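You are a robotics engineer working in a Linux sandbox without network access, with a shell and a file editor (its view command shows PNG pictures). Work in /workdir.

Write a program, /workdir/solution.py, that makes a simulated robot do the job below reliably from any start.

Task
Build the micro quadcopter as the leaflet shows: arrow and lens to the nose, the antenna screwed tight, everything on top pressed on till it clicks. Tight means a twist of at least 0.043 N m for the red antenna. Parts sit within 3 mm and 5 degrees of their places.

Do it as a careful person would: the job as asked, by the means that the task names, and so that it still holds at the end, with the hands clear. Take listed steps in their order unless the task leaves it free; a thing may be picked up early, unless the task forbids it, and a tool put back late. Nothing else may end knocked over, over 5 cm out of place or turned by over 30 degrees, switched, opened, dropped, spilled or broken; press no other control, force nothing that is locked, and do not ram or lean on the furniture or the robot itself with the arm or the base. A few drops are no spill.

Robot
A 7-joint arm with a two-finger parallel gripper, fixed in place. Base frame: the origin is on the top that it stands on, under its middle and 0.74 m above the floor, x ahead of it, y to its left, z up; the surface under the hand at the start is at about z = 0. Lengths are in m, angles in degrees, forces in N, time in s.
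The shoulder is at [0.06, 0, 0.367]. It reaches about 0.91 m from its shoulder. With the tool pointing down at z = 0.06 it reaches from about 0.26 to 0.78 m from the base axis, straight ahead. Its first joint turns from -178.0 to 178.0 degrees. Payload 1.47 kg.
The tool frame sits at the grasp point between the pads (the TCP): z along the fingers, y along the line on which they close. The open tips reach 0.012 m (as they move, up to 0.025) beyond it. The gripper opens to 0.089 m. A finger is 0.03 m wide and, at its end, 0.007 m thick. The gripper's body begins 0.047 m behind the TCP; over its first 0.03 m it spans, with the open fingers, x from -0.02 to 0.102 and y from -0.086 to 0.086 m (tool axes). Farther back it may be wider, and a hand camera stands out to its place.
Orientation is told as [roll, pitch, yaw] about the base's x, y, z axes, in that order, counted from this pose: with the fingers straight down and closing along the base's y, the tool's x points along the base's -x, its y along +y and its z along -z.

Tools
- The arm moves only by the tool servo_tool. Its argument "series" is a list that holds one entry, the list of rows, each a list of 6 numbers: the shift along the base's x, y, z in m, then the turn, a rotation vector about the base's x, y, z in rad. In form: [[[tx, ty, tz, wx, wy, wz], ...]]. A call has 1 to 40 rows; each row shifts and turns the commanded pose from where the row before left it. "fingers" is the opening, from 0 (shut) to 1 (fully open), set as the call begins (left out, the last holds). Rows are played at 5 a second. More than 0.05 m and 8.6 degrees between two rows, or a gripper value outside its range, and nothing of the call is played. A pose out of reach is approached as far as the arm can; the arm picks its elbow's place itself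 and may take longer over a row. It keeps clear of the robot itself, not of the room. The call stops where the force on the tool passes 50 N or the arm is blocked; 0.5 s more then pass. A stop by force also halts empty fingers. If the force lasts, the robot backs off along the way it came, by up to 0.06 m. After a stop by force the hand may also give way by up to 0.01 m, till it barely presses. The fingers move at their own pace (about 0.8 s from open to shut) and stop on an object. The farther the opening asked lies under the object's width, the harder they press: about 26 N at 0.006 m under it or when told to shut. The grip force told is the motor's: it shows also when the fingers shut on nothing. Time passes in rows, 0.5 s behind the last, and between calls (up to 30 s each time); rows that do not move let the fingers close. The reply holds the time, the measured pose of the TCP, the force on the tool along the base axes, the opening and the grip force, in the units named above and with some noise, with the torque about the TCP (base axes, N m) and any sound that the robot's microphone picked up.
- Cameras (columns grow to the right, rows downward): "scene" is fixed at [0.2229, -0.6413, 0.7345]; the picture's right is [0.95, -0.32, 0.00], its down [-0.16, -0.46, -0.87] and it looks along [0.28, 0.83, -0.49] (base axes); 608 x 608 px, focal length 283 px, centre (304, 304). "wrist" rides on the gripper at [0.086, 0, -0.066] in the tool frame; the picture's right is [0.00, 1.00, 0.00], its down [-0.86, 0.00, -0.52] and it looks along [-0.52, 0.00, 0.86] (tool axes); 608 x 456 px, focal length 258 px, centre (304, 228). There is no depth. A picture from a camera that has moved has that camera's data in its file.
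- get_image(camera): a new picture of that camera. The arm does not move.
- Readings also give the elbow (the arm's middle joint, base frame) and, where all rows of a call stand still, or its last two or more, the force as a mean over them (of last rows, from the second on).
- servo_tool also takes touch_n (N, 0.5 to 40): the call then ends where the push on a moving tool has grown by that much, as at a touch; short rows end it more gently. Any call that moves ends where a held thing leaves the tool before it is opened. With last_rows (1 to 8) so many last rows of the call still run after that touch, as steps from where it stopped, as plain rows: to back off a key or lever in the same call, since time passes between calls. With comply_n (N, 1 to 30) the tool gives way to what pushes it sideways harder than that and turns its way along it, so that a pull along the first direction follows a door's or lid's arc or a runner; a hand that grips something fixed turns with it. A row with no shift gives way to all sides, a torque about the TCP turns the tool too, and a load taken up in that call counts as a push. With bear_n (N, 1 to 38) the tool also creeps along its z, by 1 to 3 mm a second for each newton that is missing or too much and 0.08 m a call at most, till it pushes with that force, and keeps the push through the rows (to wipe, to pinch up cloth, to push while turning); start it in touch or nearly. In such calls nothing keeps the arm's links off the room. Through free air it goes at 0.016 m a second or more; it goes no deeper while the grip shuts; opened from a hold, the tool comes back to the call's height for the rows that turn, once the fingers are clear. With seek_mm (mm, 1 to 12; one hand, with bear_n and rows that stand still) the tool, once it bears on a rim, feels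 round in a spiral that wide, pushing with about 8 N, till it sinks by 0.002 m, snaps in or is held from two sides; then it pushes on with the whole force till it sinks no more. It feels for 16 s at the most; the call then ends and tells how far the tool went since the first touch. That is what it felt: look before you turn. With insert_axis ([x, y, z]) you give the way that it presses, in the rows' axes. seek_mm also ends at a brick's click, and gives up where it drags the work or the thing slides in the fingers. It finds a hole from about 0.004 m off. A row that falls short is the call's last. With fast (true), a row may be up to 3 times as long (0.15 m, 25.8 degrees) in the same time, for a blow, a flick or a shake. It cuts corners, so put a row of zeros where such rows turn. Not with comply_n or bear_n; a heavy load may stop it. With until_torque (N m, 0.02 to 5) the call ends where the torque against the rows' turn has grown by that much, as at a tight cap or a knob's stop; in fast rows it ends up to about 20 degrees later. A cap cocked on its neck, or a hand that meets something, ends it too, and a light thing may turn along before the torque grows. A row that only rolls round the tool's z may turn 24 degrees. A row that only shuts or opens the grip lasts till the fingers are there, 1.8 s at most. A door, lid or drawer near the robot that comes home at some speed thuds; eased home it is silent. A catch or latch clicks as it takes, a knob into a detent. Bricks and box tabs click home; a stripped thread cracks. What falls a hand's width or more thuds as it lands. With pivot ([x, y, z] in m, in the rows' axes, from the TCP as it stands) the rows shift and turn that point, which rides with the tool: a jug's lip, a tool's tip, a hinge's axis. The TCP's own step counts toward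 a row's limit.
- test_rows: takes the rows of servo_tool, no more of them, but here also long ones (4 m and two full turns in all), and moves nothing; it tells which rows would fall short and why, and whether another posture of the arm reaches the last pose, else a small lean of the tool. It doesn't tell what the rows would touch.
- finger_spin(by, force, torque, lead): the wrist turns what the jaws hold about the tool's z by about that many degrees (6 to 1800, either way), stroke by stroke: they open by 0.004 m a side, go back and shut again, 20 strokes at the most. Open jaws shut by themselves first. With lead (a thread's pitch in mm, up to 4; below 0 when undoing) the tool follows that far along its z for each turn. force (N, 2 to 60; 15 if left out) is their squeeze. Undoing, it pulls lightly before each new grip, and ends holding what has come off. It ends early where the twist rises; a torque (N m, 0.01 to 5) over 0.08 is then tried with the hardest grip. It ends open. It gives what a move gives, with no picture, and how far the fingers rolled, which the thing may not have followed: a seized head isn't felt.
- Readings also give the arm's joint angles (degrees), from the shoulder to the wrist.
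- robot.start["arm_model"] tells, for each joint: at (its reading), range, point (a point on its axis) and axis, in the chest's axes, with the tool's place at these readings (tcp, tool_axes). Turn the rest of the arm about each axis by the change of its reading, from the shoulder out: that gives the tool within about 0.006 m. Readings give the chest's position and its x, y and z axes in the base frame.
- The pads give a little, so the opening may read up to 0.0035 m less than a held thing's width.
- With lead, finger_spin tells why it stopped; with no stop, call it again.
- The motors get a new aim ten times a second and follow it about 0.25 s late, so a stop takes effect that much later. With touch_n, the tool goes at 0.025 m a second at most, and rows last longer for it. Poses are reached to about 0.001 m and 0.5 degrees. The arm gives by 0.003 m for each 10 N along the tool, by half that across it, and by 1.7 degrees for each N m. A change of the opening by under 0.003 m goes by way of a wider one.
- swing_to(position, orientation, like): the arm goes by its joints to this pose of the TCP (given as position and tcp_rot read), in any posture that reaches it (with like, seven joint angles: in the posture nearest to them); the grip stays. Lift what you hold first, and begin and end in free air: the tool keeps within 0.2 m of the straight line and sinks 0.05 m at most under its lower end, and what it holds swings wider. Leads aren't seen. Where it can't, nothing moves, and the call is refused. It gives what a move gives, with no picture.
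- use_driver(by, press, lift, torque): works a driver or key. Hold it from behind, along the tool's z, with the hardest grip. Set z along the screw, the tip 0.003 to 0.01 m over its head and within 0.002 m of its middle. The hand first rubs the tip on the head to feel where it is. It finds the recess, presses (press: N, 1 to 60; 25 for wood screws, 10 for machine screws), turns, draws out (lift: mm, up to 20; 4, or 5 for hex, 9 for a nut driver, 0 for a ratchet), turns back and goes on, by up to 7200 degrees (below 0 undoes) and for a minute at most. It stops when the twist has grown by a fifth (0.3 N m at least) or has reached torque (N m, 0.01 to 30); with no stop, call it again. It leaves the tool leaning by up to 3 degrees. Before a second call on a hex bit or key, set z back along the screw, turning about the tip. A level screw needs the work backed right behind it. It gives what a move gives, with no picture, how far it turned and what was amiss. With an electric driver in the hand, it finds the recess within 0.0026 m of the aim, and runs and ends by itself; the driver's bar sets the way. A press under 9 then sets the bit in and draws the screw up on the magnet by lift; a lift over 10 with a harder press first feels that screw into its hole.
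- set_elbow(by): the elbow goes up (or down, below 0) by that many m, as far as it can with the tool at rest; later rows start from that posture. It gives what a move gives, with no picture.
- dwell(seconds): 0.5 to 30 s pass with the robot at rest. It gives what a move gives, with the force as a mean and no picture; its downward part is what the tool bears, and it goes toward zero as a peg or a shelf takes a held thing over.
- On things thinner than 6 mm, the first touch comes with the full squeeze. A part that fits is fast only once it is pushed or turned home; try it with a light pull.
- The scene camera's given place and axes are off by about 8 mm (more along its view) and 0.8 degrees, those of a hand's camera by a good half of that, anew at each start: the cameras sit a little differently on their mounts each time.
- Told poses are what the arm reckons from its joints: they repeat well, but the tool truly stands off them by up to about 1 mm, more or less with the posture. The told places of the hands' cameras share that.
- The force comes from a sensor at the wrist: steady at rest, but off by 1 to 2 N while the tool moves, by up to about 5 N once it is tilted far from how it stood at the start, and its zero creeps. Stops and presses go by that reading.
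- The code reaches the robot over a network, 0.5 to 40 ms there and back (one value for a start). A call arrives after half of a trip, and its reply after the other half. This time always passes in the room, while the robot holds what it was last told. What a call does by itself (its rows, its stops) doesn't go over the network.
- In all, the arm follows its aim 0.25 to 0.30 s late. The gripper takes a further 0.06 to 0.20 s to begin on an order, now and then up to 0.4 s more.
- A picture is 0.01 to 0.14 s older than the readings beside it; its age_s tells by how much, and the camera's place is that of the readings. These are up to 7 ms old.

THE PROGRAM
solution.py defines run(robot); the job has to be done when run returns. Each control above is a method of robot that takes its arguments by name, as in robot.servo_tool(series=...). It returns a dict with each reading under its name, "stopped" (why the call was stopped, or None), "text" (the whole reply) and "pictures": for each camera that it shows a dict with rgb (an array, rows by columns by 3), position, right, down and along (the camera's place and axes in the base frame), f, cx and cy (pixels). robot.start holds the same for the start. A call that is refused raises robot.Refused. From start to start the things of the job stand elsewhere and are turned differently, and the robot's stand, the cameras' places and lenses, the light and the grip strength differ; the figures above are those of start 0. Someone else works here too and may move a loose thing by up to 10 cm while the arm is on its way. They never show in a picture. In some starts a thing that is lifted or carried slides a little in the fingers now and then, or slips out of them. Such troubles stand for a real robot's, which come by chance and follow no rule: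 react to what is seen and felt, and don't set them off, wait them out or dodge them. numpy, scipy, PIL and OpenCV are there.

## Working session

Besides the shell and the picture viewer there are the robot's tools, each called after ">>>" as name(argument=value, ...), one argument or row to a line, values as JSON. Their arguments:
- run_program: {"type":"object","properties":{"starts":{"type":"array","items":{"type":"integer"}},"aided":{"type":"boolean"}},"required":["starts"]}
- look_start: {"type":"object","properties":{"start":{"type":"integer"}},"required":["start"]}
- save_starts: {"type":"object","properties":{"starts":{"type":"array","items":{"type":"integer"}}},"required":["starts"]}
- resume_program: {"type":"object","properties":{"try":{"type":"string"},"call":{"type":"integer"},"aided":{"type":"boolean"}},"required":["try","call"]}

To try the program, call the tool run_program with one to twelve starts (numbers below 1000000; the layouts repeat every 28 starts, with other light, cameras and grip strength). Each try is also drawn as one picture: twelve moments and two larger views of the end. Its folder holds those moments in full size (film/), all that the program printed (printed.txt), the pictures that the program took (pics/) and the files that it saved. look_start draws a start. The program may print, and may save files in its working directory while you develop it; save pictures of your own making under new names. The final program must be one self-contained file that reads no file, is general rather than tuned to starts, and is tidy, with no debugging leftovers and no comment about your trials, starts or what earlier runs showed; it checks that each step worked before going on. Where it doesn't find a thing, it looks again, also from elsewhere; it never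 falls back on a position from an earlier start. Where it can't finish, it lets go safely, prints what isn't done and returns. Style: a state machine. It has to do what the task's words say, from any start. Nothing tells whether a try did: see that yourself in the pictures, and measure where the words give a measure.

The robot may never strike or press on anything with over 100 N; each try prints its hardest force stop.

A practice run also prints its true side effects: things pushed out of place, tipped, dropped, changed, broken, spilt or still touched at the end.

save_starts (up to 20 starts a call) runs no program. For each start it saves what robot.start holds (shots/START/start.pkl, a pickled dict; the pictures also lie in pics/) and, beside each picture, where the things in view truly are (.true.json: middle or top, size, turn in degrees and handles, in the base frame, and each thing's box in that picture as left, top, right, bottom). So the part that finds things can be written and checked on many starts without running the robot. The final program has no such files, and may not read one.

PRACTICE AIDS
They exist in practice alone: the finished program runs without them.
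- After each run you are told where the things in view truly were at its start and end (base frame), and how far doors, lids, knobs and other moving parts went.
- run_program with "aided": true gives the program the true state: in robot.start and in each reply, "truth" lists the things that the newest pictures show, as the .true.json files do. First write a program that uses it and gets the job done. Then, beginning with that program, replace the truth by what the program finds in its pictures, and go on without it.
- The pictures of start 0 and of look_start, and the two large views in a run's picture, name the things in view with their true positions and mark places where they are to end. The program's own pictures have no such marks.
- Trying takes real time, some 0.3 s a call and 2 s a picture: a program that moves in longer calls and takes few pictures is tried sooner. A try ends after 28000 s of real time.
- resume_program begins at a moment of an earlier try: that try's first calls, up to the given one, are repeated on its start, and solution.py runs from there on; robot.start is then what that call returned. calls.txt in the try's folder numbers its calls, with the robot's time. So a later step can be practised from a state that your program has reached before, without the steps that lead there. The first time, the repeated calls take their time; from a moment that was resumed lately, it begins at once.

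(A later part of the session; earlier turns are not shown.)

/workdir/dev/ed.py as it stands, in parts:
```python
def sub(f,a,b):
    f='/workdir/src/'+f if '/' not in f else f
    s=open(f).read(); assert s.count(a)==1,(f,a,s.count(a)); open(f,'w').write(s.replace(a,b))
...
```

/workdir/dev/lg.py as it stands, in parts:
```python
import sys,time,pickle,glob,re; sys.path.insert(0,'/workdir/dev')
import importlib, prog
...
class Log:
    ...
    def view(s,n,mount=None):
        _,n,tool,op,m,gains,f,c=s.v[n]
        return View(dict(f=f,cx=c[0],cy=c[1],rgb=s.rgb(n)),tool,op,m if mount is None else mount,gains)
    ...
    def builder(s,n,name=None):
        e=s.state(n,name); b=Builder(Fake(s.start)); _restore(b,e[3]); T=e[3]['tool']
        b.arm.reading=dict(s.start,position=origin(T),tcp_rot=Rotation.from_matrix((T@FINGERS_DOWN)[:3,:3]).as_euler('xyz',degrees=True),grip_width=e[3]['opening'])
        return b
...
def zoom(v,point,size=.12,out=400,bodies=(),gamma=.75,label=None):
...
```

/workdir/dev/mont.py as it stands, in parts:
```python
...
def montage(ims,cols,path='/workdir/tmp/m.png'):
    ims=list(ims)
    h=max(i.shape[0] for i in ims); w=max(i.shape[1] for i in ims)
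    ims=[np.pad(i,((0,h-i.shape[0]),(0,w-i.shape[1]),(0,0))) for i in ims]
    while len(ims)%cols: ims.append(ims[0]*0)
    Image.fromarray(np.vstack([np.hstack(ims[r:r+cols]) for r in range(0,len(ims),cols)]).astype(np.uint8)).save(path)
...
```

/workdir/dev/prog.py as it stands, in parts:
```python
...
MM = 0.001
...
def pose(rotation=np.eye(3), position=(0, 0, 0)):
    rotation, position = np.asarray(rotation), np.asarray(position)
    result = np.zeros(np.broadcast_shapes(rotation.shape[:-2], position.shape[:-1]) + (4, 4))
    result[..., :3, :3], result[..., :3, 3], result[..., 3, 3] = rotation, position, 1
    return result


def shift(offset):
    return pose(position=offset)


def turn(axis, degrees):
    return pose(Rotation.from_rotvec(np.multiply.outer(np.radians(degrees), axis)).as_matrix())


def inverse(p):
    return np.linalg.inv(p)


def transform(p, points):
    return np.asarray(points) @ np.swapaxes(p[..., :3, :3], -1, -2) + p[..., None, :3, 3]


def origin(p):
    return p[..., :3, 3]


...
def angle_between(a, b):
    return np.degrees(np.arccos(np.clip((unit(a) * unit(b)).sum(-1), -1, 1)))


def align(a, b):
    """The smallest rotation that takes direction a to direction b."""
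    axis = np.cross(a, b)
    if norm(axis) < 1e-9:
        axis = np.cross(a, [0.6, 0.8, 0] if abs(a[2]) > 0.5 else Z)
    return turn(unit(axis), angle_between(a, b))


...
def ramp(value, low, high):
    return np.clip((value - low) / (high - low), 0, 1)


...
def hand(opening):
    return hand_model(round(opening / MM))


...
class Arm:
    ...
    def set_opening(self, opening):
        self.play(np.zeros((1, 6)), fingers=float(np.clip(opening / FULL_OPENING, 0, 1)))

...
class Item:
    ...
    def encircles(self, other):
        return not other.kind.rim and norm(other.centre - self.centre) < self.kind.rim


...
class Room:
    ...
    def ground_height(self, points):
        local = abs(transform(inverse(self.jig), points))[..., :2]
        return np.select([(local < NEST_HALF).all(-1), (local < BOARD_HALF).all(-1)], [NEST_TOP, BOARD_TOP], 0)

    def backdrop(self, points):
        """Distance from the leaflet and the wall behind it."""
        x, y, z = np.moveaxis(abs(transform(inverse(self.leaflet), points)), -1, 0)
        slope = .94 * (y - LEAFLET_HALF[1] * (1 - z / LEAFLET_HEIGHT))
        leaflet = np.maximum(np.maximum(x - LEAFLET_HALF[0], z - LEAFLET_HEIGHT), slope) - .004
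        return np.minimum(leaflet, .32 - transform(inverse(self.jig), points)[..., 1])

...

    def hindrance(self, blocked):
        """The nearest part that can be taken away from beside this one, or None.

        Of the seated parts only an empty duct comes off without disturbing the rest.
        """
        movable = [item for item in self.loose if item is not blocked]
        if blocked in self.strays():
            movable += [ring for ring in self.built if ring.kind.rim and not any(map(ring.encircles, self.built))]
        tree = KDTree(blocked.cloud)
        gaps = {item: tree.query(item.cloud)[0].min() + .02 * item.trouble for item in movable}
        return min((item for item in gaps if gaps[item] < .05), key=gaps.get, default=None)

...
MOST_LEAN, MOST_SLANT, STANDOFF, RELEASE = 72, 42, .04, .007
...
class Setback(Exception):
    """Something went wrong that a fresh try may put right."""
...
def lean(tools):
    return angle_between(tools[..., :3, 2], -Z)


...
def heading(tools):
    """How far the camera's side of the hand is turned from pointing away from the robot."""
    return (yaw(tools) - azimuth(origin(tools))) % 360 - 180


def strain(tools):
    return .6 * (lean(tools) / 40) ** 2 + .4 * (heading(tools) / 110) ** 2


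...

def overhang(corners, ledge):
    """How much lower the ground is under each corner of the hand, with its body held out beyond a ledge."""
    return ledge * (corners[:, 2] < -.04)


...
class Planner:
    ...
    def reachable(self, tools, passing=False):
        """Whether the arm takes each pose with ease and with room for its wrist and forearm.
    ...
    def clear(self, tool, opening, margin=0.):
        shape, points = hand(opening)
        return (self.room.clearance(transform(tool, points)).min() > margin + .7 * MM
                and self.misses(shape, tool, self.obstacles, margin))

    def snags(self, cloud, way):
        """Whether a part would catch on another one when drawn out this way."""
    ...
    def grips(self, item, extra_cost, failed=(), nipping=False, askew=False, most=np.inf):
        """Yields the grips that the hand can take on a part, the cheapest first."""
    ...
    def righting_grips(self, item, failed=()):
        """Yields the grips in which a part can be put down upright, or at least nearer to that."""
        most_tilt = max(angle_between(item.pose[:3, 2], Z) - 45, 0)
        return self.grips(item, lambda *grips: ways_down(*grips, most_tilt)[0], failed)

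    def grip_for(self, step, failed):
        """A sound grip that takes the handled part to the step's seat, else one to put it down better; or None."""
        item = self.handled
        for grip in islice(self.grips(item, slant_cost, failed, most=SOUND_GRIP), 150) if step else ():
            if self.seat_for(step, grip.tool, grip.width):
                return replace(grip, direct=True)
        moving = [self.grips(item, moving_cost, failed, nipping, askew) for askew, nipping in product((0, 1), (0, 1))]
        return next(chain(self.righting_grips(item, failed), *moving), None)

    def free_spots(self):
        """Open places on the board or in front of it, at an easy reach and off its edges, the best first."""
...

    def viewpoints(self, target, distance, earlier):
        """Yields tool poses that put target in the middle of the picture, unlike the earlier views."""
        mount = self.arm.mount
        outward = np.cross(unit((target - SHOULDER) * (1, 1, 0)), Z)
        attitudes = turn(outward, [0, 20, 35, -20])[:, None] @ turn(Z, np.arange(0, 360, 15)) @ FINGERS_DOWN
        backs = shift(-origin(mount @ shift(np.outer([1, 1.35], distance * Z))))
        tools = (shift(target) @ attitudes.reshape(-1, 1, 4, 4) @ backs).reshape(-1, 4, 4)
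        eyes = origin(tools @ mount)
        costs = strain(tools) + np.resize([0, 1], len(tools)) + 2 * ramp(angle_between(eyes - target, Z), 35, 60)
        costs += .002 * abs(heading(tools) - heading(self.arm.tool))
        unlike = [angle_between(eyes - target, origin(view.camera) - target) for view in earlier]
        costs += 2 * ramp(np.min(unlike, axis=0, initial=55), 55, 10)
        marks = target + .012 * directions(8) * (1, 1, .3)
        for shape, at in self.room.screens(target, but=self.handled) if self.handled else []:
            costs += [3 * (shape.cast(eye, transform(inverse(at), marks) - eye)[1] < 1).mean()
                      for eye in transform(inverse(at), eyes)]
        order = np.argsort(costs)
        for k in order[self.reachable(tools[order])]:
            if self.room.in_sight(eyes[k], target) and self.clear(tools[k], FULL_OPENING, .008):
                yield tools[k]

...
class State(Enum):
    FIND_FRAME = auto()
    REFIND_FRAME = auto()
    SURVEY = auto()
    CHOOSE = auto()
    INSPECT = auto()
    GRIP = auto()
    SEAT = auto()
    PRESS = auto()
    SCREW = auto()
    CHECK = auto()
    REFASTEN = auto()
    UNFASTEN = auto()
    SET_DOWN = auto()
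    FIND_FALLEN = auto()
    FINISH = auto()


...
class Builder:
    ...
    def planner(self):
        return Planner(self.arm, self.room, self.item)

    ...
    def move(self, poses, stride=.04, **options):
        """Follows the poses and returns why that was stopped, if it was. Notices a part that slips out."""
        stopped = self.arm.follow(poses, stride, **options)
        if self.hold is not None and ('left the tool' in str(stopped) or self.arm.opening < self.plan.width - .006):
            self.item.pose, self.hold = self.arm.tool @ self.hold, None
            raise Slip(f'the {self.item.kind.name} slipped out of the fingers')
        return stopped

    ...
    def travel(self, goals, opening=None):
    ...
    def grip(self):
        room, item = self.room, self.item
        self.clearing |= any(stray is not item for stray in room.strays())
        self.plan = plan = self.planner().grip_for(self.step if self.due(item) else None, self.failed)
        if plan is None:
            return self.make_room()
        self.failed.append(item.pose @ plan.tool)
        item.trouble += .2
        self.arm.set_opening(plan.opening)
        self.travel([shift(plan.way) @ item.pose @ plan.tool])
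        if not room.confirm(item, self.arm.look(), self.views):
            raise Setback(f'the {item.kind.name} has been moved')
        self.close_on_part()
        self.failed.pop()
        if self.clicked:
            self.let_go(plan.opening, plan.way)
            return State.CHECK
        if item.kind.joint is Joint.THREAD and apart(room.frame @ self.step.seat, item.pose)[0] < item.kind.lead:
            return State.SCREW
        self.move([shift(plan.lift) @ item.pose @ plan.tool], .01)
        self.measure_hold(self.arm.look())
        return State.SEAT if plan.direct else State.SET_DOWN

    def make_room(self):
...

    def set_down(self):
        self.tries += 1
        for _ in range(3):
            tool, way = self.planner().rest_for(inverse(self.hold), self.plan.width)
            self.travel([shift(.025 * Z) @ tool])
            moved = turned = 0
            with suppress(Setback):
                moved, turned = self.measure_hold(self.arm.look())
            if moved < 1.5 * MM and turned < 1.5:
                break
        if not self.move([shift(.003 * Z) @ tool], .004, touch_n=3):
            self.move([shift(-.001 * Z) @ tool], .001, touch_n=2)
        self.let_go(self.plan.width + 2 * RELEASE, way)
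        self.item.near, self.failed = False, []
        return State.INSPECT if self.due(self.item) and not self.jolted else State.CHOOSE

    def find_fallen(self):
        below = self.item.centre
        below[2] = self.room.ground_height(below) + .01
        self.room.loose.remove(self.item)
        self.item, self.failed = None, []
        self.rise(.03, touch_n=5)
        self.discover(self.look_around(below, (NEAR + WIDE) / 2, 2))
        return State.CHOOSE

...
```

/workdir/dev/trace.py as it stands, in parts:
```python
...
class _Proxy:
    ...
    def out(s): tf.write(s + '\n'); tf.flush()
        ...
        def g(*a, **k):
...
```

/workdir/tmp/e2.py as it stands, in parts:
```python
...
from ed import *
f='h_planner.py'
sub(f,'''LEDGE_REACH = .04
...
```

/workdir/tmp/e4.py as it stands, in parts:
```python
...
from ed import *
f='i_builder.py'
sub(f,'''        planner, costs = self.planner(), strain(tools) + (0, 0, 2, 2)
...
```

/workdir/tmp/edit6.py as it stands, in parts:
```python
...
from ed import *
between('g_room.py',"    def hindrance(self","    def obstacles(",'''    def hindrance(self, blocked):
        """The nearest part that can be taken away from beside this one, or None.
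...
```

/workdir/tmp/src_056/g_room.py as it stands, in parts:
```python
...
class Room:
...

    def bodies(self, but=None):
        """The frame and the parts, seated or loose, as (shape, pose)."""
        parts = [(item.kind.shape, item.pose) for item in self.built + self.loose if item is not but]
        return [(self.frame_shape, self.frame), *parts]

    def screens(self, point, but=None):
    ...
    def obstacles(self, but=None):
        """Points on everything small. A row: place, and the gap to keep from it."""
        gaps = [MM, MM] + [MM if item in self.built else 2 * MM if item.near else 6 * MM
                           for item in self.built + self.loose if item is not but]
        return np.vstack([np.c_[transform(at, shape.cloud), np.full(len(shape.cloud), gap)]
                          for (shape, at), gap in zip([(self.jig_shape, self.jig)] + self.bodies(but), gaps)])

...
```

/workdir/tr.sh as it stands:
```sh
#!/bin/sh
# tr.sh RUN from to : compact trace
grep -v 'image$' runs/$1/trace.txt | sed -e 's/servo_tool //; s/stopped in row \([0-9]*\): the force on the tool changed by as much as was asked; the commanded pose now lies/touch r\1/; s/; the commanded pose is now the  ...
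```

```bash
cd /workdir && export OMP_NUM_THREADS=1 OPENBLAS_NUM_THREADS=1 && cp -r src tmp/src_059 && cp dev/prog.py tmp/prog_059.py && cat > tmp/e5.py <<'EOF'
import sys; sys.path.insert(0,'/workdir/dev')
from ed import *
f='g_room.py'
sub(f,'''    def hindrance(self, blocked):''','''    def contents(self, ring):
        """The loose parts that lie in an upright ring. Its spokes carry them along."""
        return [item for item in self.loose if ring.pose[2, 2] > .5 and ring.encircles(item)]

    def hindrance(self, blocked):''')
f='h_planner.py'
sub(f,'''def overhang(corners, ledge):''','''def tipping_cost(_kind, grips, _width):
    """For each grip, the cost of tipping a ring until it faces downward."""
    return 8 * ramp(lean(grips), 60, 20)


def overhang(corners, ledge):''')
sub(f,'''        return next(chain(self.righting_grips(item, failed), *moving), None)
''','''        best = self.grips(item, tipping_cost, failed) if self.room.contents(item) else self.righting_grips(item, failed)
        return next(chain(best, *moving), None)
''')
sub(f,'''    def viewpoints(self,''','''    def tipping(self, hold, width):
        """Two tool poses low over an open place: with the held ring level, and tipped as far as the hand can."""
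        points = np.vstack([hand(width)[0].corners, transform(hold, self.handled.kind.shape.corners)])
        level = align(hold[:3, 2], Z) @ shift(-origin(hold))
        side = -np.sign(hold[0, 2])
        tipped = level @ shift(origin(hold)) @ turn(Y, side * (lean(level) + MOST_LEAN - 2)) @ shift(-origin(hold))
        both = np.array([shift((.01 - transform(tool, points)[:, 2].min()) * Z) @ tool for tool in (level, tipped)])
        for spot in self.free_spots()[:40]:
            pairs = shift(spot) @ turn(Z, np.arange(0, 360, 20))[:, None] @ both
            pairs = pairs[self.reachable(pairs[:, 0]) & self.reachable(pairs[:, 1])]
            for pair in pairs[np.argsort(strain(pairs).sum(1))]:
                if all(self.clear(tool, width, .005) for tool in pair):
                    return pair
        raise Setback(f'no room to empty the {self.handled.kind.name}')

    def viewpoints(self,''')
f='i_builder.py'
sub(f,'''    SET_DOWN = auto()
''','''    TIP_OUT = auto()
    SET_DOWN = auto()
''')
sub(f,'''        self.item.pose, self.hold = self.arm.tool @ self.hold, None
        self.arm.set_opening(opening)
''','''        for content in self.room.contents(self.item):
            content.pose = self.arm.tool @ self.hold @ inverse(self.item.pose) @ content.pose
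        self.item.pose, self.hold = self.arm.tool @ self.hold, None
        self.arm.set_opening(opening)
''')
sub(f,'''        return State.SEAT if plan.direct else State.SET_DOWN
''','''        if room.contents(item):
            return State.TIP_OUT
        return State.SEAT if plan.direct else State.SET_DOWN
''')
sub(f,'''    def set_down(self):''','''    def tip_out(self):
        """Empties the held ring low over an open place, and puts it down beside what has fallen out."""
        content = self.room.contents(self.item)[0]
        level, tipped = self.planner().tipping(self.hold, self.plan.width)
        self.travel([level])
        self.travel([tipped])
        self.move(shift(np.outer([1, 0, 1, 0, 1], .015 * Z)) @ tipped)
        content.pose, content.near = shift(self.room.under(origin(tipped))), False
        self.travel([shift(.03 * Z) @ level])
        self.set_down()
        self.item = content
        return State.FIND_FALLEN

    def set_down(self):''')
sub(f,'''        below = self.item.centre
        below[2] = self.room.ground_height(below) + .01
''','''        below = self.room.under(self.item.centre) + .01 * Z
''')
f='g_room.py'
sub(f,'''    def backdrop(self, points):''','''    def under(self, point):
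        return np.r_[point[:2], self.ground_height(point)]

    def backdrop(self, points):''')
EOF
python tmp/e5.py && ./build.sh && cat > tmp/t_tip.py <<'EOF'
import sys; sys.path.insert(0,'/workdir/dev')
from lg import *
L=Log('059_start157'); b=L.builder(545,'grip'); it=b.item
print(it.kind.name,[c.kind.name for c in b.room.contents(it)])
t=time.time(); P=b.planner(); g=P.grip_for(None,[]); T=it.pose@g.tool
print('lean',lean(T),'heading',heading(T),origin(g.tool)*1e3,time.time()-t)
hold=inverse(g.tool); t=time.time(); pair=P.tipping(hold,g.width)
for T in pair: print(lean(T),heading(T),origin(T),'ring tilt',angle_between((T@hold)[:3,2],Z),origin(T@hold),time.time()-t)
EOF
python tmp/t_tip.py
```

```text
duct ['orange propeller']
lean 29.678240504714264 heading 12.835433757055483 [-1.79 -1.03 32.43] 3.2104554176330566
29.999999999999993 72.349934098066 [0.63 0.3  0.06] ring tilt 0.0 [0.63 0.3  0.03] 0.5707364082336426
70.0 74.90624173847294 [0.63 0.27 0.05] ring tilt 100.0 [0.63 0.3  0.06] 0.5710799694061279
```

```bash
cd /workdir && export OMP_NUM_THREADS=1 OPENBLAS_NUM_THREADS=1 && cat > tmp/t_tip2.py <<'EOF'
import sys; sys.path.insert(0,'/workdir/dev')
from lg import *
from collections import Counter
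L=Log('059_start157'); b=L.builder(545,'grip'); it=b.item
c=b.room.contents(it)[0]
print(transform(inverse(it.pose),c.cloud).min(0)*1e3,transform(inverse(it.pose),c.cloud).max(0)*1e3)
for drop in (0,1):
    if drop: b.room.loose.remove(c)
    P=b.planner(); t=time.time()
    print(drop,[(round(lean(it.pose@g.tool)),round(heading(it.pose@g.tool))) for g in islice(P.grips(it,tipping_cost),8)],time.time()-t, P.snags(it.cloud,.04*Z))
v=L.view([n for n in L.v if n<=532][-1]); v2=L.view([n for n in L.v if n<=532][-3]); v3=L.view([n for n in L.v if n<=575][-1]); v4=L.view([n for n in L.v if n<=575][-3])
montage([zoom(x,p,.1,450) for x,p in ((v,it.centre),(v2,it.centre),(v3,(.225,.339,.03)),(v4,(.225,.339,.03)))],2)
EOF
python tmp/t_tip2.py; cat dev/mont.py | head -20
```

```text
[-3.42 -6.78  1.38] [27.92 26.58 24.95]
0 [(30, 13), (30, -2), (30, 13), (30, 28), (30, 13), (30, -2), (30, 13), (30, 28)] 4.034005165100098 False
1 [(60, 58), (60, 74), (60, 89), (60, 104), (60, -108), (60, 58), (60, 59), (60, 73)] 1.068911075592041 False
import numpy as np, cv2
from PIL import Image
def montage(ims,cols,path='/workdir/tmp/m.png'):
    ims=list(ims)
    h=max(i.shape[0] for i in ims); w=max(i.shape[1] for i in ims)
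    ims=[np.pad(i,((0,h-i.shape[0]),(0,w-i.shape[1]),(0,0))) for i in ims]
    while len(ims)%cols: ims.append(ims[0]*0)
    Image.fromarray(np.vstack([np.hstack(ims[r:r+cols]) for r in range(0,len(ims),cols)]).astype(np.uint8)).save(path)
def proj(pic,X):
    d=np.asarray(X)-pic['position']; z=d@pic['along']
    return np.stack([pic['cx']+pic['f']*(d@pic['right'])/z,pic['cy']+pic['f']*(d@pic['down'])/z],-1)
def crop(im,uv,w,out=450,flip=False,gamma=1):
    s=out/w; M=np.array([[s,0,out/2-s*uv[0]],[0,s,out/2-s*uv[1]]])
    r=cv2.warpAffine(np.ascontiguousarray(im),M,(out,out),flags=cv2.INTER_CUBIC)
    if gamma!=1: r=(255*(r/255.)**gamma).astype(np.uint8)
    return r[::-1,::-1] if flip else r
def ortho(pic,c,size,out=900,yaw=0,gamma=0.6,step=0.01):
    g=(np.arange(out)-out/2)*size/out; X,Y=np.meshgrid(g,-g); a=np.radians(yaw)
    P=np.stack([c[0]+X*np.cos(a)-Y*np.sin(a),c[1]+X*np.sin(a)+Y*np.cos(a),X*0+c[2]],-1)
    uv=(proj(pic,P)-0.5).astype(np.float32)
```

View /workdir/tmp/m.png

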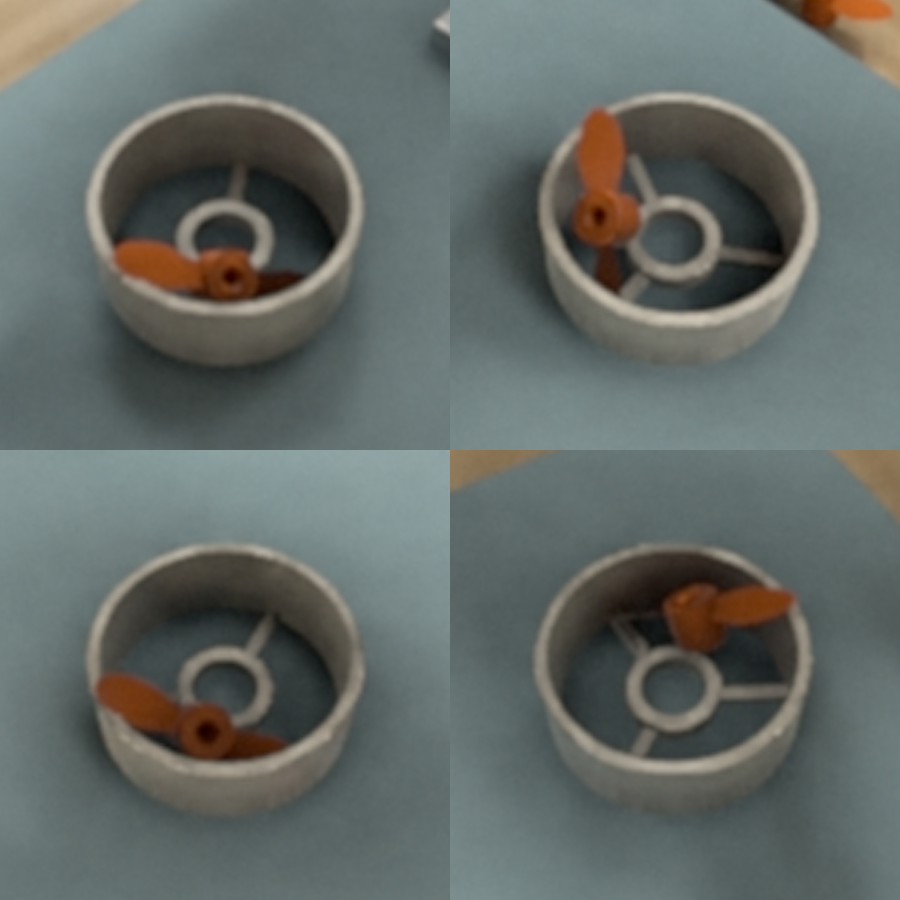

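```bash
cd /workdir && export OMP_NUM_THREADS=1 OPENBLAS_NUM_THREADS=1 && cat > tmp/e6.py <<'EOF'
import sys; sys.path.insert(0,'/workdir/dev')
from ed import *
f='g_room.py'
sub(f,'''    def bodies(self, but=None):
        """The frame and the parts, seated or loose, as (shape, pose)."""
        parts = [(item.kind.shape, item.pose) for item in self.built + self.loose if item is not but]
        return [(self.frame_shape, self.frame), *parts]
''','''    def parts(self, but=None):
        """The parts, seated or loose, except one and what lies in it."""
        left_out = [but, *self.contents(but)] if but else []
        return [item for item in self.built + self.loose if item not in left_out]

    def bodies(self, but=None):
        """The frame and the parts, as (shape, pose)."""
        return [(self.frame_shape, self.frame), *[(item.kind.shape, item.pose) for item in self.parts(but)]]
''')
sub(f,'''        gaps = [MM, MM] + [MM if item in self.built else 2 * MM if item.near else 6 * MM
                           for item in self.built + self.loose if item is not but]
''','''        gaps = [MM, MM] + [MM if item in self.built else 2 * MM if item.near else 6 * MM for item in self.parts(but)]
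''')
f='i_builder.py'
sub(f,'''        content.pose, content.near = shift(self.room.under(origin(tipped))), False
        self.travel([shift(.03 * Z) @ level])
''','''        self.item.pose = self.arm.tool @ self.hold
        content.pose, content.near = shift(self.room.under(origin(tipped))), False
''')
sub(f,'''np.outer([1, 0, 1, 0, 1], .015 * Z)''','''np.outer([1, 0, 1, 0, 2], .015 * Z)''')
EOF
python tmp/e6.py && ./build.sh && python tmp/t_tip.py && python dev/resume.py 059_start157:533:10
```

```text
duct ['orange propeller']
lean 60.421904790154315 heading 58.45641560459546 [-2.18 -8.14 27.79] 0.9474320411682129
59.999999999999986 -83.43528407934758 [0.58 0.23 0.06] ring tilt 0.0 [0.59 0.22 0.03] 0.022019386291503906
70.00000000000001 -79.9435701671573 [0.6 0.2 0.1] ring tilt 130.0 [0.59 0.22 0.12] 0.02236175537109375
resume /workdir/runs/059_start157 call 533 inspect
```

>>> resume_program(
  try="059_start157",
  call=533,
)

```text
start 157: the program ran to its end; ended at 1240 s after 196 calls; force stops 0; side effects: none; picture: runs/060_start157/film.png
truly, at the start (base frame, m): green flight controller middle [0.65, 0.288, 0.025], turned -18.0 degrees; blue camera middle [0.207, 0.366, 0.028], turned 122.0 degrees; yellow cover middle [0.518, 0.114, 0.024], turned -21.0 degrees; slim purple battery middle [0.701, 0.114, 0.009], turned 117.0 degrees; red antenna middle [0.611, 0.389, 0.048], turned 140.0 degrees; white duct middle [0.425, 0.097, 0.011], turned 5.0 degrees; white duct middle [0.305, 0.317, 0.029], turned -45.0 degrees; white duct middle [0.185, 0.305, 0.029], turned 0.0 degrees; white duct middle [0.332, 0.106, 0.011], turned -118.0 degrees; orange propeller middle [0.745, 0.217, 0.007], turned 3.0 degrees; orange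 propeller middle [0.615, 0.119, 0.007], turned -2.0 degrees; green propeller middle [0.443, 0.382, 0.025], turned 124.0 degrees; green propeller middle [0.666, 0.396, 0.025], turned -98.0 degrees; carbon frame middle [0.425, 0.28, 0.042], turned 0.0 degrees; blue jig board middle [0.425, 0.28, 0.017], turned 0.0 degrees
truly, at the end (base frame, m): blue camera middle [0.426, 0.228, 0.047], turned 0.0 degrees; yellow cover middle [0.425, 0.28, 0.05], turned 0.0 degrees; slim purple battery middle [0.425, 0.28, 0.066], turned -1.0 degrees; red antenna middle [0.425, 0.327, 0.072], turned 33.0 degrees; white duct middle [0.475, 0.322, 0.048], turned 0.0 degrees; white duct middle [0.375, 0.322, 0.048], turned -120.0 degrees; white duct middle [0.376, 0.238, 0.048], turned -1.0 degrees; white duct middle [0.476, 0.238, 0.048], turned 120.0 degrees; orange propeller middle [0.609, 0.218, 0.024], turned 76.0 degrees; orange propeller middle [0.376, 0.238, 0.058], turned 0.0 degrees; green propeller middle [0.443, 0.382, 0.025], turned 124.0 degrees; green propeller middle [0.666, 0.396, 0.025], turned -98.0 degrees; carbon frame middle [0.425, 0.28, 0.042], turned 0.0 degrees; blue jig board middle [0.425, 0.28, 0.017], turned 0.0 degrees; quadcopter leaflet middle [0.367, 0.547, 0.133], turned -4.0 degrees
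TIP_OUT: the duct slipped out of the fingers
Not done: green propeller, green propeller, orange propeller.
clock 1239.9 calls 729 cpu 66 rss 360
```

```bash
cd /workdir; ./tr.sh 060_start157 530 730 175 | grep -v "^  #.*fingers: 1.0\|set_elbow" | cut -c1-190 | head -110; grep -n "HEARD" runs/060_start157/trace.txt | cut -c1-30,200-420
```

```text
== inspect #533 t=0 tries=6 built=8 duct (585.7,218.5,18.8) tilt 0.1 yaw 125.7 score 0.74
  discover 0.0s missing 0 frame (425.7,279.0,26.0) tilt 0.0 yaw -0.4
     orange propeller (617.4,116.6,13.3) tilt 157.4 yaw -2.1 0.67
     green propeller (443.6,380.8,18.1) tilt 0.0 yaw 123.5 0.80
     green propeller (666.2,394.4,18.1) tilt 0.0 yaw 81.7 0.79
     duct (585.8,218.3,18.8) tilt 0.5 yaw 5.2 0.69
     orange propeller (597.1,231.7,35.4) tilt 141.8 yaw -42.6 0.60
== choose #545 t=930.7 tries=6 built=8 duct (585.8,218.3,18.8) tilt 0.5 yaw 5.2 score 0.69
== inspect #545 t=930.7 tries=6 built=8 orange propeller (597.1,231.7,35.4) tilt 141.8 yaw -42.6 score 0.60
== grip #551 t=942.5 tries=6 built=8 orange propeller (597.3,231.4,34.2) tilt 143.6 yaw -43.6 score 0.59
  grip_for 24.6s None
== inspect #551 t=942.5 tries=7 built=8 duct (585.8,218.4,18.7) tilt 0.5 yaw 4.8 score 0.69
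== grip #563 t=986.9 tries=7 built=8 duct (586.0,218.3,19.0) tilt 0.4 yaw 4.9 score 0.67
  grip_for 0.8s direct=False w=58.0 open=74.0 lean=60 slant=60 heading=58 at=[-2.2 -8.1 27.8]
  #564 t=991.2 1 {fingers: 0.832} p=[0.5801,0.2166,0.1075] rot=[0.0,-0.3,-0.1] F=[0.0,-0.2,-0.2] w=0.0741 g=0.1 j=[-2,39,27,105,-26,41,-140]
  #566 t=996.4 23 p=[0.5839,0.2096,0.0867] rot=[0.3,60.4,-99.9] F=[-0.6,-0.8,-1.0] w=0.0741 g=0.1 j=[-48,70,58,117,27,17,-121]
  confirm True (585.5,218.3,18.0) tilt 0.0 yaw 4.8
  #569 t=999.2 9 {touch_n: 4} p=[0.5839,0.2097,0.0464] rot=[-0.2,60.0,-100.3] F=[-0.4,-1.0,-0.9] w=0.0741 g=0.1 j=[-45,75,55,114,25,16,-123]
  #570 t=1001.2 1 {fingers: 0.0} p=[0.5839,0.2097,0.0464] rot=[-0.2,60.0,-100.3] F=[-0.8,-1.0,-0.8] w=0.0567 g=27.8 j=[-45,75,55,114,25,16,-123]
  #571 t=1002.6 4 p=[0.5836,0.2096,0.0861] rot=[-0.2,60.0,-100.3] F=[0.0,-1.0,-1.5] w=0.0567 g=27.6 j=[-47,70,58,117,26,17,-120]
  hold moved 0.28 turned 0.5 score 0.75 part (585.2,218.1,57.4) tilt 0.5 yaw 4.8
== tip_out #572 t=1002.6 tries=7 built=8 duct (585.5,218.3,18.0) tilt 0.0 yaw 4.8 score 0.67
  #575 t=1013.2 38 p=[0.5813,0.2265,0.0573] rot=[0.9,59.5,121.2] F=[-0.5,-0.3,0.3] w=0.0567 g=27.7 j=[93,95,-68,91,28,54,95]
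  #578 t=1019.9 21 p=[0.6002,0.1937,0.1052] rot=[0.9,-70.1,119.5] F=[-0.8,-0.8,-1.3] w=0.0567 g=27.6 j=[-18,76,31,61,27,88,51]
  #579 t=1021.5 5 p=[0.5999,0.1942,0.135] rot=[0.8,-70.1,119.6] F=[-0.6,-0.8,-0.8] w=0.0567 g=27.8 j=[-19,72,32,64,28,88,52]
== set_down #579 t=1021.5 tries=7 built=8 duct (586.0,217.9,146.8) tilt 129.9 yaw -159.6 score 0.67
  #581 t=1029.9 38 p=[0.5839,0.2888,0.0716] rot=[0.6,60.0,-98.8] F=[-0.3,-1.2,-0.4] w=0.0559 g=0.3 j=[-42,83,60,114,-9,8,-92]
  hold moved 24.79 turned 0.4 score 0.79 part (585.6,296.8,18.2) tilt 0.3 yaw 5.6
  #585 t=1033.4 18 p=[0.5847,0.2893,0.0739] rot=[1.0,60.2,-98.4] F=[0.2,-1.3,0.5] w=0.0 g=20.5 j=[1,49,15,106,90,44,-151] STOP stopped in row 1: the held thing left the tool
  !! set_down: the duct slipped out of the fingers
  !! tip_out: the duct slipped out of the fingers
== find_fallen #585 t=1033.4 tries=9 built=8 duct (586.6,297.4,20.5) tilt 0.2 yaw 5.7 score 0.67
  #586 t=1035.1 4 {touch_n: 5} p=[0.5834,0.2891,0.102] rot=[0.6,60.0,-98.7] F=[-0.6,-0.7,-0.9] w=0.0 g=19.5 j=[1,44,15,109,89,44,-148]
  discover 1.6s missing 0 frame (425.7,279.0,26.0) tilt 0.0 yaw -0.4
     duct (585.2,297.3,18.0) tilt 0.0 yaw 4.5 0.75
== choose #592 t=1043.0 tries=9 built=8 
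== inspect #592 t=1043.0 tries=9 built=8 duct (585.2,297.3,18.0) tilt 0.0 yaw 4.5 score 0.75
== grip #605 t=1064.7 tries=9 built=8 duct (585.3,297.4,18.9) tilt 0.3 yaw 3.7 score 0.76
  grip_for 0.8s direct=True w=58.0 open=74.0 lean=0 slant=0 heading=4 at=[ 0.   0.  29.2]
  #606 t=1069.8 1 {fingers: 0.832} p=[0.5841,0.2934,0.1066] rot=[0.1,-0.2,60.1] F=[-0.7,-0.3,-0.3] w=0.0741 g=0.1 j=[62,51,-42,93,42,52,125]
  #609 t=1075.9 22 p=[0.5857,0.2974,0.0886] rot=[-0.3,0.3,-146.4] F=[-0.3,-0.5,-0.3] w=0.0741 g=0.1 j=[23,45,8,94,-8,42,0]
  confirm True (585.4,297.3,19.0) tilt 0.4 yaw 3.8
  #612 t=1078.8 9 {touch_n: 4} p=[0.5864,0.2978,0.0484] rot=[0.1,0.3,-145.9] F=[-0.4,-0.3,-0.2] w=0.0741 g=0.0 j=[24,50,7,93,-9,38,1]
  #613 t=1079.5 1 {touch_n: 4} p=[0.5852,0.2968,0.0471] rot=[0.1,0.3,-145.9] F=[-0.4,-0.1,-0.6] w=0.0741 g=0.0 j=[24,50,7,93,-9,38,1]
  #614 t=1081.4 1 {fingers: 0.0} p=[0.5851,0.2973,0.0472] rot=[-0.3,0.3,-146.0] F=[-0.4,-0.1,0.0] w=0.0572 g=27.9 j=[23,50,7,93,-8,38,0]
  #615 t=1082.9 5 p=[0.5861,0.2971,0.0883] rot=[-0.3,0.3,-146.0] F=[-0.4,-0.2,-0.5] w=0.0572 g=27.6 j=[23,45,8,94,-8,42,0]
  hold moved 0.31 turned 0.2 score 0.79 part (586.1,297.1,59.8) tilt 0.5 yaw 3.8
== seat #616 t=1082.9 tries=9 built=8 duct (585.4,297.3,19.0) tilt 0.4 yaw 3.8 score 0.76
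  #618 t=1087.3 17 p=[0.4754,0.2377,0.0984] rot=[-0.3,0.1,-30.4] F=[-0.5,-0.6,-0.5] w=0.0572 g=27.7 j=[-4,30,32,125,-30,33,-99]
  hold moved 0.15 turned 0.4 score 0.74 part (475.4,237.6,69.8) tilt 0.1 yaw 119.4
  frame (425.9,279.2,26.0) tilt 0.0 yaw -0.2
  #620 t=1088.8 3 {touch_n: 3} p=[0.4761,0.237,0.0887] rot=[-0.3,0.1,-30.4] F=[-0.2,-0.2,-0.5] w=0.0572 g=27.8 j=[-3,32,31,125,-31,32,-98]
  #621 t=1093.6 21 {touch_n: 3} p=[0.4756,0.237,0.0678] rot=[-0.3,0.0,-30.4] F=[-0.6,-0.2,-0.2] w=0.0572 g=27.2 j=[-1,34,29,124,-34,30,-96]
  #622 t=1094.3 1 p=[0.4758,0.2367,0.0667] rot=[-0.2,0.1,-30.4] F=[0.0,-0.4,-0.5] w=0.0572 g=27.3 j=[-1,35,28,124,-34,29,-96] HEARD snap
  pressed clicked=True height 1.1
  #623 t=1095.2 1 {fingers: 0.731} p=[0.4757,0.2366,0.0665] rot=[-0.2,0.1,-30.0] F=[-0.3,-0.5,-0.3] w=0.0653 g=0.1 j=[-1,35,29,124,-34,29,-96]
  #624 t=1096.7 4 p=[0.4756,0.2365,0.1058] rot=[-0.2,0.1,-30.0] F=[-0.8,-0.4,-0.1] w=0.0653 g=0.0 j=[-4,29,33,125,-29,34,-100]
== check #624 t=1096.7 tries=9 built=8 duct (475.8,236.6,38.1) tilt 0.1 yaw 119.4 score 0.76
  on_seat True clicked=True score 0.77 off (-0.1,0.1,0.7) tilt 0.1 yaw 0.9
== choose #625 t=1096.7 tries=0 built=9 
== inspect #625 t=1096.7 tries=0 built=9 orange propeller (617.3,116.8,13.4) tilt 158.6 yaw -1.8 score 0.72
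== grip #631 t=1105.4 tries=0 built=9 orange propeller (617.0,116.8,13.3) tilt 158.1 yaw -1.5 score 0.74
  grip_for 1.0s direct=False w=11.4 open=22.4 lean=10 slant=160 heading=-16 at=[ -2.2   0.  -20. ]
  #632 t=1108.3 1 {fingers: 0.252} p=[0.6175,0.1135,0.0847] rot=[0.0,0.0,105.2] F=[-0.5,-0.2,-0.3] w=0.0229 g=0.0 j=[25,41,-15,104,16,38,76]
  #634 t=1111.5 13 p=[0.6211,0.1061,0.0719] rot=[-9.7,0.6,175.0] F=[-0.7,-0.2,-0.3] w=0.0229 g=0.0 j=[2,41,7,106,10,31,4]
  confirm True (616.7,116.5,12.8) tilt 158.3 yaw -1.5
  #637 t=1113.9 9 {touch_n: 4} p=[0.6208,0.1124,0.0315] rot=[-9.7,0.6,174.9] F=[-0.5,-0.5,0.0] w=0.0229 g=0.0 j=[3,46,7,104,10,27,4]
  #638 t=1115.0 1 {fingers: 0.0} p=[0.6208,0.1124,0.0317] rot=[-9.7,0.6,174.9] F=[-0.8,-0.7,0.1] w=0.012 g=28.2 j=[3,46,7,104,10,27,4]
  #639 t=1116.6 5 p=[0.62,0.1065,0.0711] rot=[-9.7,0.5,174.9] F=[-0.5,-0.1,-0.4] w=0.012 g=28.3 j=[2,41,7,106,10,31,4]
  hold moved 0.61 turned 0.6 score 0.60 part (615.3,110.1,52.0) tilt 158.0 yaw -1.0
== set_down #640 t=1116.6 tries=0 built=9 orange propeller (616.7,116.5,12.8) tilt 158.3 yaw -1.5 score 0.74
  #642 t=1122.8 24 p=[0.2262,0.3388,0.0756] rot=[0.6,20.1,-57.5] F=[-0.7,-0.2,-0.6] w=0.012 g=28.4 j=[8,25,47,154,18,1,-89]
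  hold moved 0.37 turned 0.2 score 0.30 part (225.3,340.7,55.5) tilt 179.6 yaw 122.8
  #644 t=1124.5 6 {touch_n: 3} p=[0.2261,0.3384,0.0532] rot=[0.5,20.0,-57.5] F=[-0.8,-0.2,-0.5] w=0.012 g=27.8 j=[13,30,42,152,17,-3,-90]
  #645 t=1126.0 4 {touch_n: 2} p=[0.2263,0.3381,0.0506] rot=[0.6,20.0,-57.5] F=[-0.7,-0.5,0.0] w=0.012 g=28.2 j=[13,31,42,152,17,-3,-90] STOP touch r4 on the rows line,as far 
  #646 t=1127.1 1 {fingers: 0.286} p=[0.2262,0.3381,0.0505] rot=[0.6,20.0,-57.5] F=[-0.8,-0.4,-0.5] w=0.0252 g=0.0 j=[13,31,42,152,17,-3,-90]
  #647 t=1128.4 4 p=[0.225,0.3386,0.0902] rot=[0.2,20.0,-57.7] F=[-0.9,-0.7,-0.4] w=0.0252 g=0.1 j=[4,22,52,154,18,5,-88]
== inspect #647 t=1128.4 tries=1 built=9 orange propeller (225.4,340.0,30.5) tilt 179.6 yaw 122.8 score 0.74
== grip #654 t=1136.2 tries=1 built=9 orange propeller (224.8,340.4,31.8) tilt 178.4 yaw -57.2 score 0.78
  grip_for 0.6s direct=False w=49.2 open=65.2 lean=11 slant=170 heading=-30 at=[  0.  -13.1 -13.1]
  #655 t=1138.4 1 {fingers: 0.733} p=[0.2286,0.3386,0.1016] rot=[-0.1,0.1,150.0] F=[-0.5,-0.2,-0.3] w=0.0655 g=0.1 j=[74,12,-10,148,6,20,90]
  #657 t=1141.4 12 p=[0.2364,0.348,0.0849] rot=[-0.5,-11.4,-146.9] F=[-0.4,-0.2,-0.4] w=0.0655 g=0.0 j=[60,20,1,136,10,34,19]
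  confirm True (224.9,340.2,31.7) tilt 179.8 yaw -57.1
  #660 t=1143.6 8 {touch_n: 4} p=[0.2352,0.3473,0.0446] rot=[0.1,-10.1,-147.1] F=[-0.5,-0.2,-0.2] w=0.0655 g=0.0 j=[60,27,1,136,9,26,20]
  #661 t=1145.3 1 {fingers: 0.0} p=[0.235,0.3472,0.0445] rot=[0.1,-10.1,-147.1] F=[-0.5,-0.2,-0.2] w=0.0489 g=27.8 j=[60,27,1,136,9,26,20]
  #662 t=1146.8 5 p=[0.2356,0.3464,0.085] rot=[0.1,-10.1,-147.1] F=[-0.5,-0.2,-0.2] w=0.0489 g=27.0 j=[61,20,1,138,8,32,21]
  hold moved 0.74 turned 2.4 score 0.56 part (224.7,339.1,72.2) tilt 178.0 yaw -56.0
== set_down #663 t=1146.8 tries=1 built=9 orange propeller (224.9,340.2,31.7) tilt 179.8 yaw -57.1 score 0.78
  #665 t=1153.2 26 p=[0.2361,0.335,0.0698] rot=[-1.8,52.9,-23.6] F=[-0.7,-0.5,-0.8] w=0.0489 g=27.5 j=[6,42,34,127,28,51,-144]
  hold moved 0.17 turned 1.3 score 0.48 part (230.8,337.0,52.2) tilt 115.0 yaw 69.7
  #667 t=1154.9 6 {touch_n: 3} p=[0.2359,0.3343,0.0486] rot=[-1.9,52.9,-23.7] F=[-0.6,-0.4,-0.8] w=0.0489 g=26.9 j=[6,46,32,126,28,49,-145]
  #668 t=1156.8 5 {touch_n: 2} p=[0.2353,0.3354,0.0454] rot=[-2.0,52.9,-23.8] F=[-0.9,-0.3,0.1] w=0.0489 g=27.0 j=[7,46,32,125,27,48,-145] STOP touch r5 on the rows line,as fa
  #669 t=1158.5 1 {fingers: 0.711} p=[0.2357,0.3347,0.0454] rot=[-2.0,52.9,-23.8] F=[-0.7,-0.4,-0.6] w=0.0629 g=0.1 j=[7,46,32,125,27,48,-145]
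  #670 t=1160.6 4 p=[0.2368,0.3352,0.0851] rot=[-2.0,52.9,-23.7] F=[-0.6,-0.2,-0.9] w=0.0629 g=0.1 j=[4,40,35,128,28,52,-143]
== inspect #670 t=1160.6 tries=2 built=9 orange propeller (230.0,337.4,27.8) tilt 115.0 yaw 69.7 score 0.78
== grip #679 t=1176.9 tries=2 built=9 orange propeller (233.5,336.2,25.2) tilt 93.2 yaw -111.2 score 0.52
  grip_for 0.6s direct=False w=11.4 open=22.4 lean=8 slant=90 heading=93 at=[ 0.  22.9 21.3]
  #680 t=1179.8 1 {fingers: 0.252} p=[0.2199,0.3362,0.1026] rot=[0.2,-0.1,30.3] F=[-0.7,-0.4,-0.1] w=0.0229 g=0.1 j=[33,13,29,149,-17,21,-133]
  #682 t=1182.3 10 p=[0.2148,0.352,0.0863] rot=[-7.5,-3.3,-20.6] F=[-0.6,-0.4,0.1] w=0.0229 g=0.1 j=[47,19,18,139,-19,31,-76]
  confirm True (233.4,336.3,25.2) tilt 93.2 yaw -111.0
  #685 t=1184.5 8 {touch_n: 4} p=[0.2115,0.3461,0.047] rot=[-5.3,-3.3,-20.6] F=[-0.4,-0.3,-0.3] w=0.0229 g=0.0 j=[51,25,14,141,-27,22,-71]
  #686 t=1185.3 1 {touch_n: 4} p=[0.2126,0.3468,0.0473] rot=[-5.2,-3.3,-20.6] F=[-0.4,-0.5,0.0] w=0.0229 g=0.0 j=[50,25,14,141,-27,22,-71]
  #687 t=1186.4 1 {fingers: 0.0} p=[0.2126,0.3468,0.0472] rot=[-5.2,-3.3,-20.6] F=[-0.4,-0.5,-0.1] w=0.0117 g=27.8 j=[50,25,14,141,-27,22,-71]
  #688 t=1187.7 4 p=[0.214,0.3507,0.0866] rot=[-5.5,-3.0,-20.6] F=[-0.2,-0.2,-0.2] w=0.0117 g=27.7 j=[46,18,19,141,-20,28,-76]
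  hold moved 0.79 turned 2.5 score 0.33 part (235.2,340.3,63.8) tilt 92.8 yaw -113.5
== set_down #689 t=1187.7 tries=2 built=9 orange propeller (233.4,336.3,25.2) tilt 93.2 yaw -111.0 score 0.52
  #691 t=1196.0 37 p=[0.2134,0.3516,0.0757] rot=[6.2,64.3,149.9] F=[-0.6,-0.3,0.2] w=0.0117 g=28.1 j=[103,46,-12,113,-39,74,154]
  hold moved 3.76 turned 1.5 score 0.43 part (223.1,342.9,41.5) tilt 25.1 yaw 55.0
  #694 t=1200.5 19 p=[0.213,0.3514,0.08] rot=[4.6,64.5,147.1] F=[-0.6,-0.4,-0.1] w=0.0117 g=27.9 j=[103,46,-12,112,-38,75,155]
  hold moved 0.09 turned 1.1 score 0.44 part (222.8,342.7,45.8) tilt 24.9 yaw 54.7
97:  #622 t=1094.3 servo_tool 
211:  #724 t=1235.0 servo_tool
```

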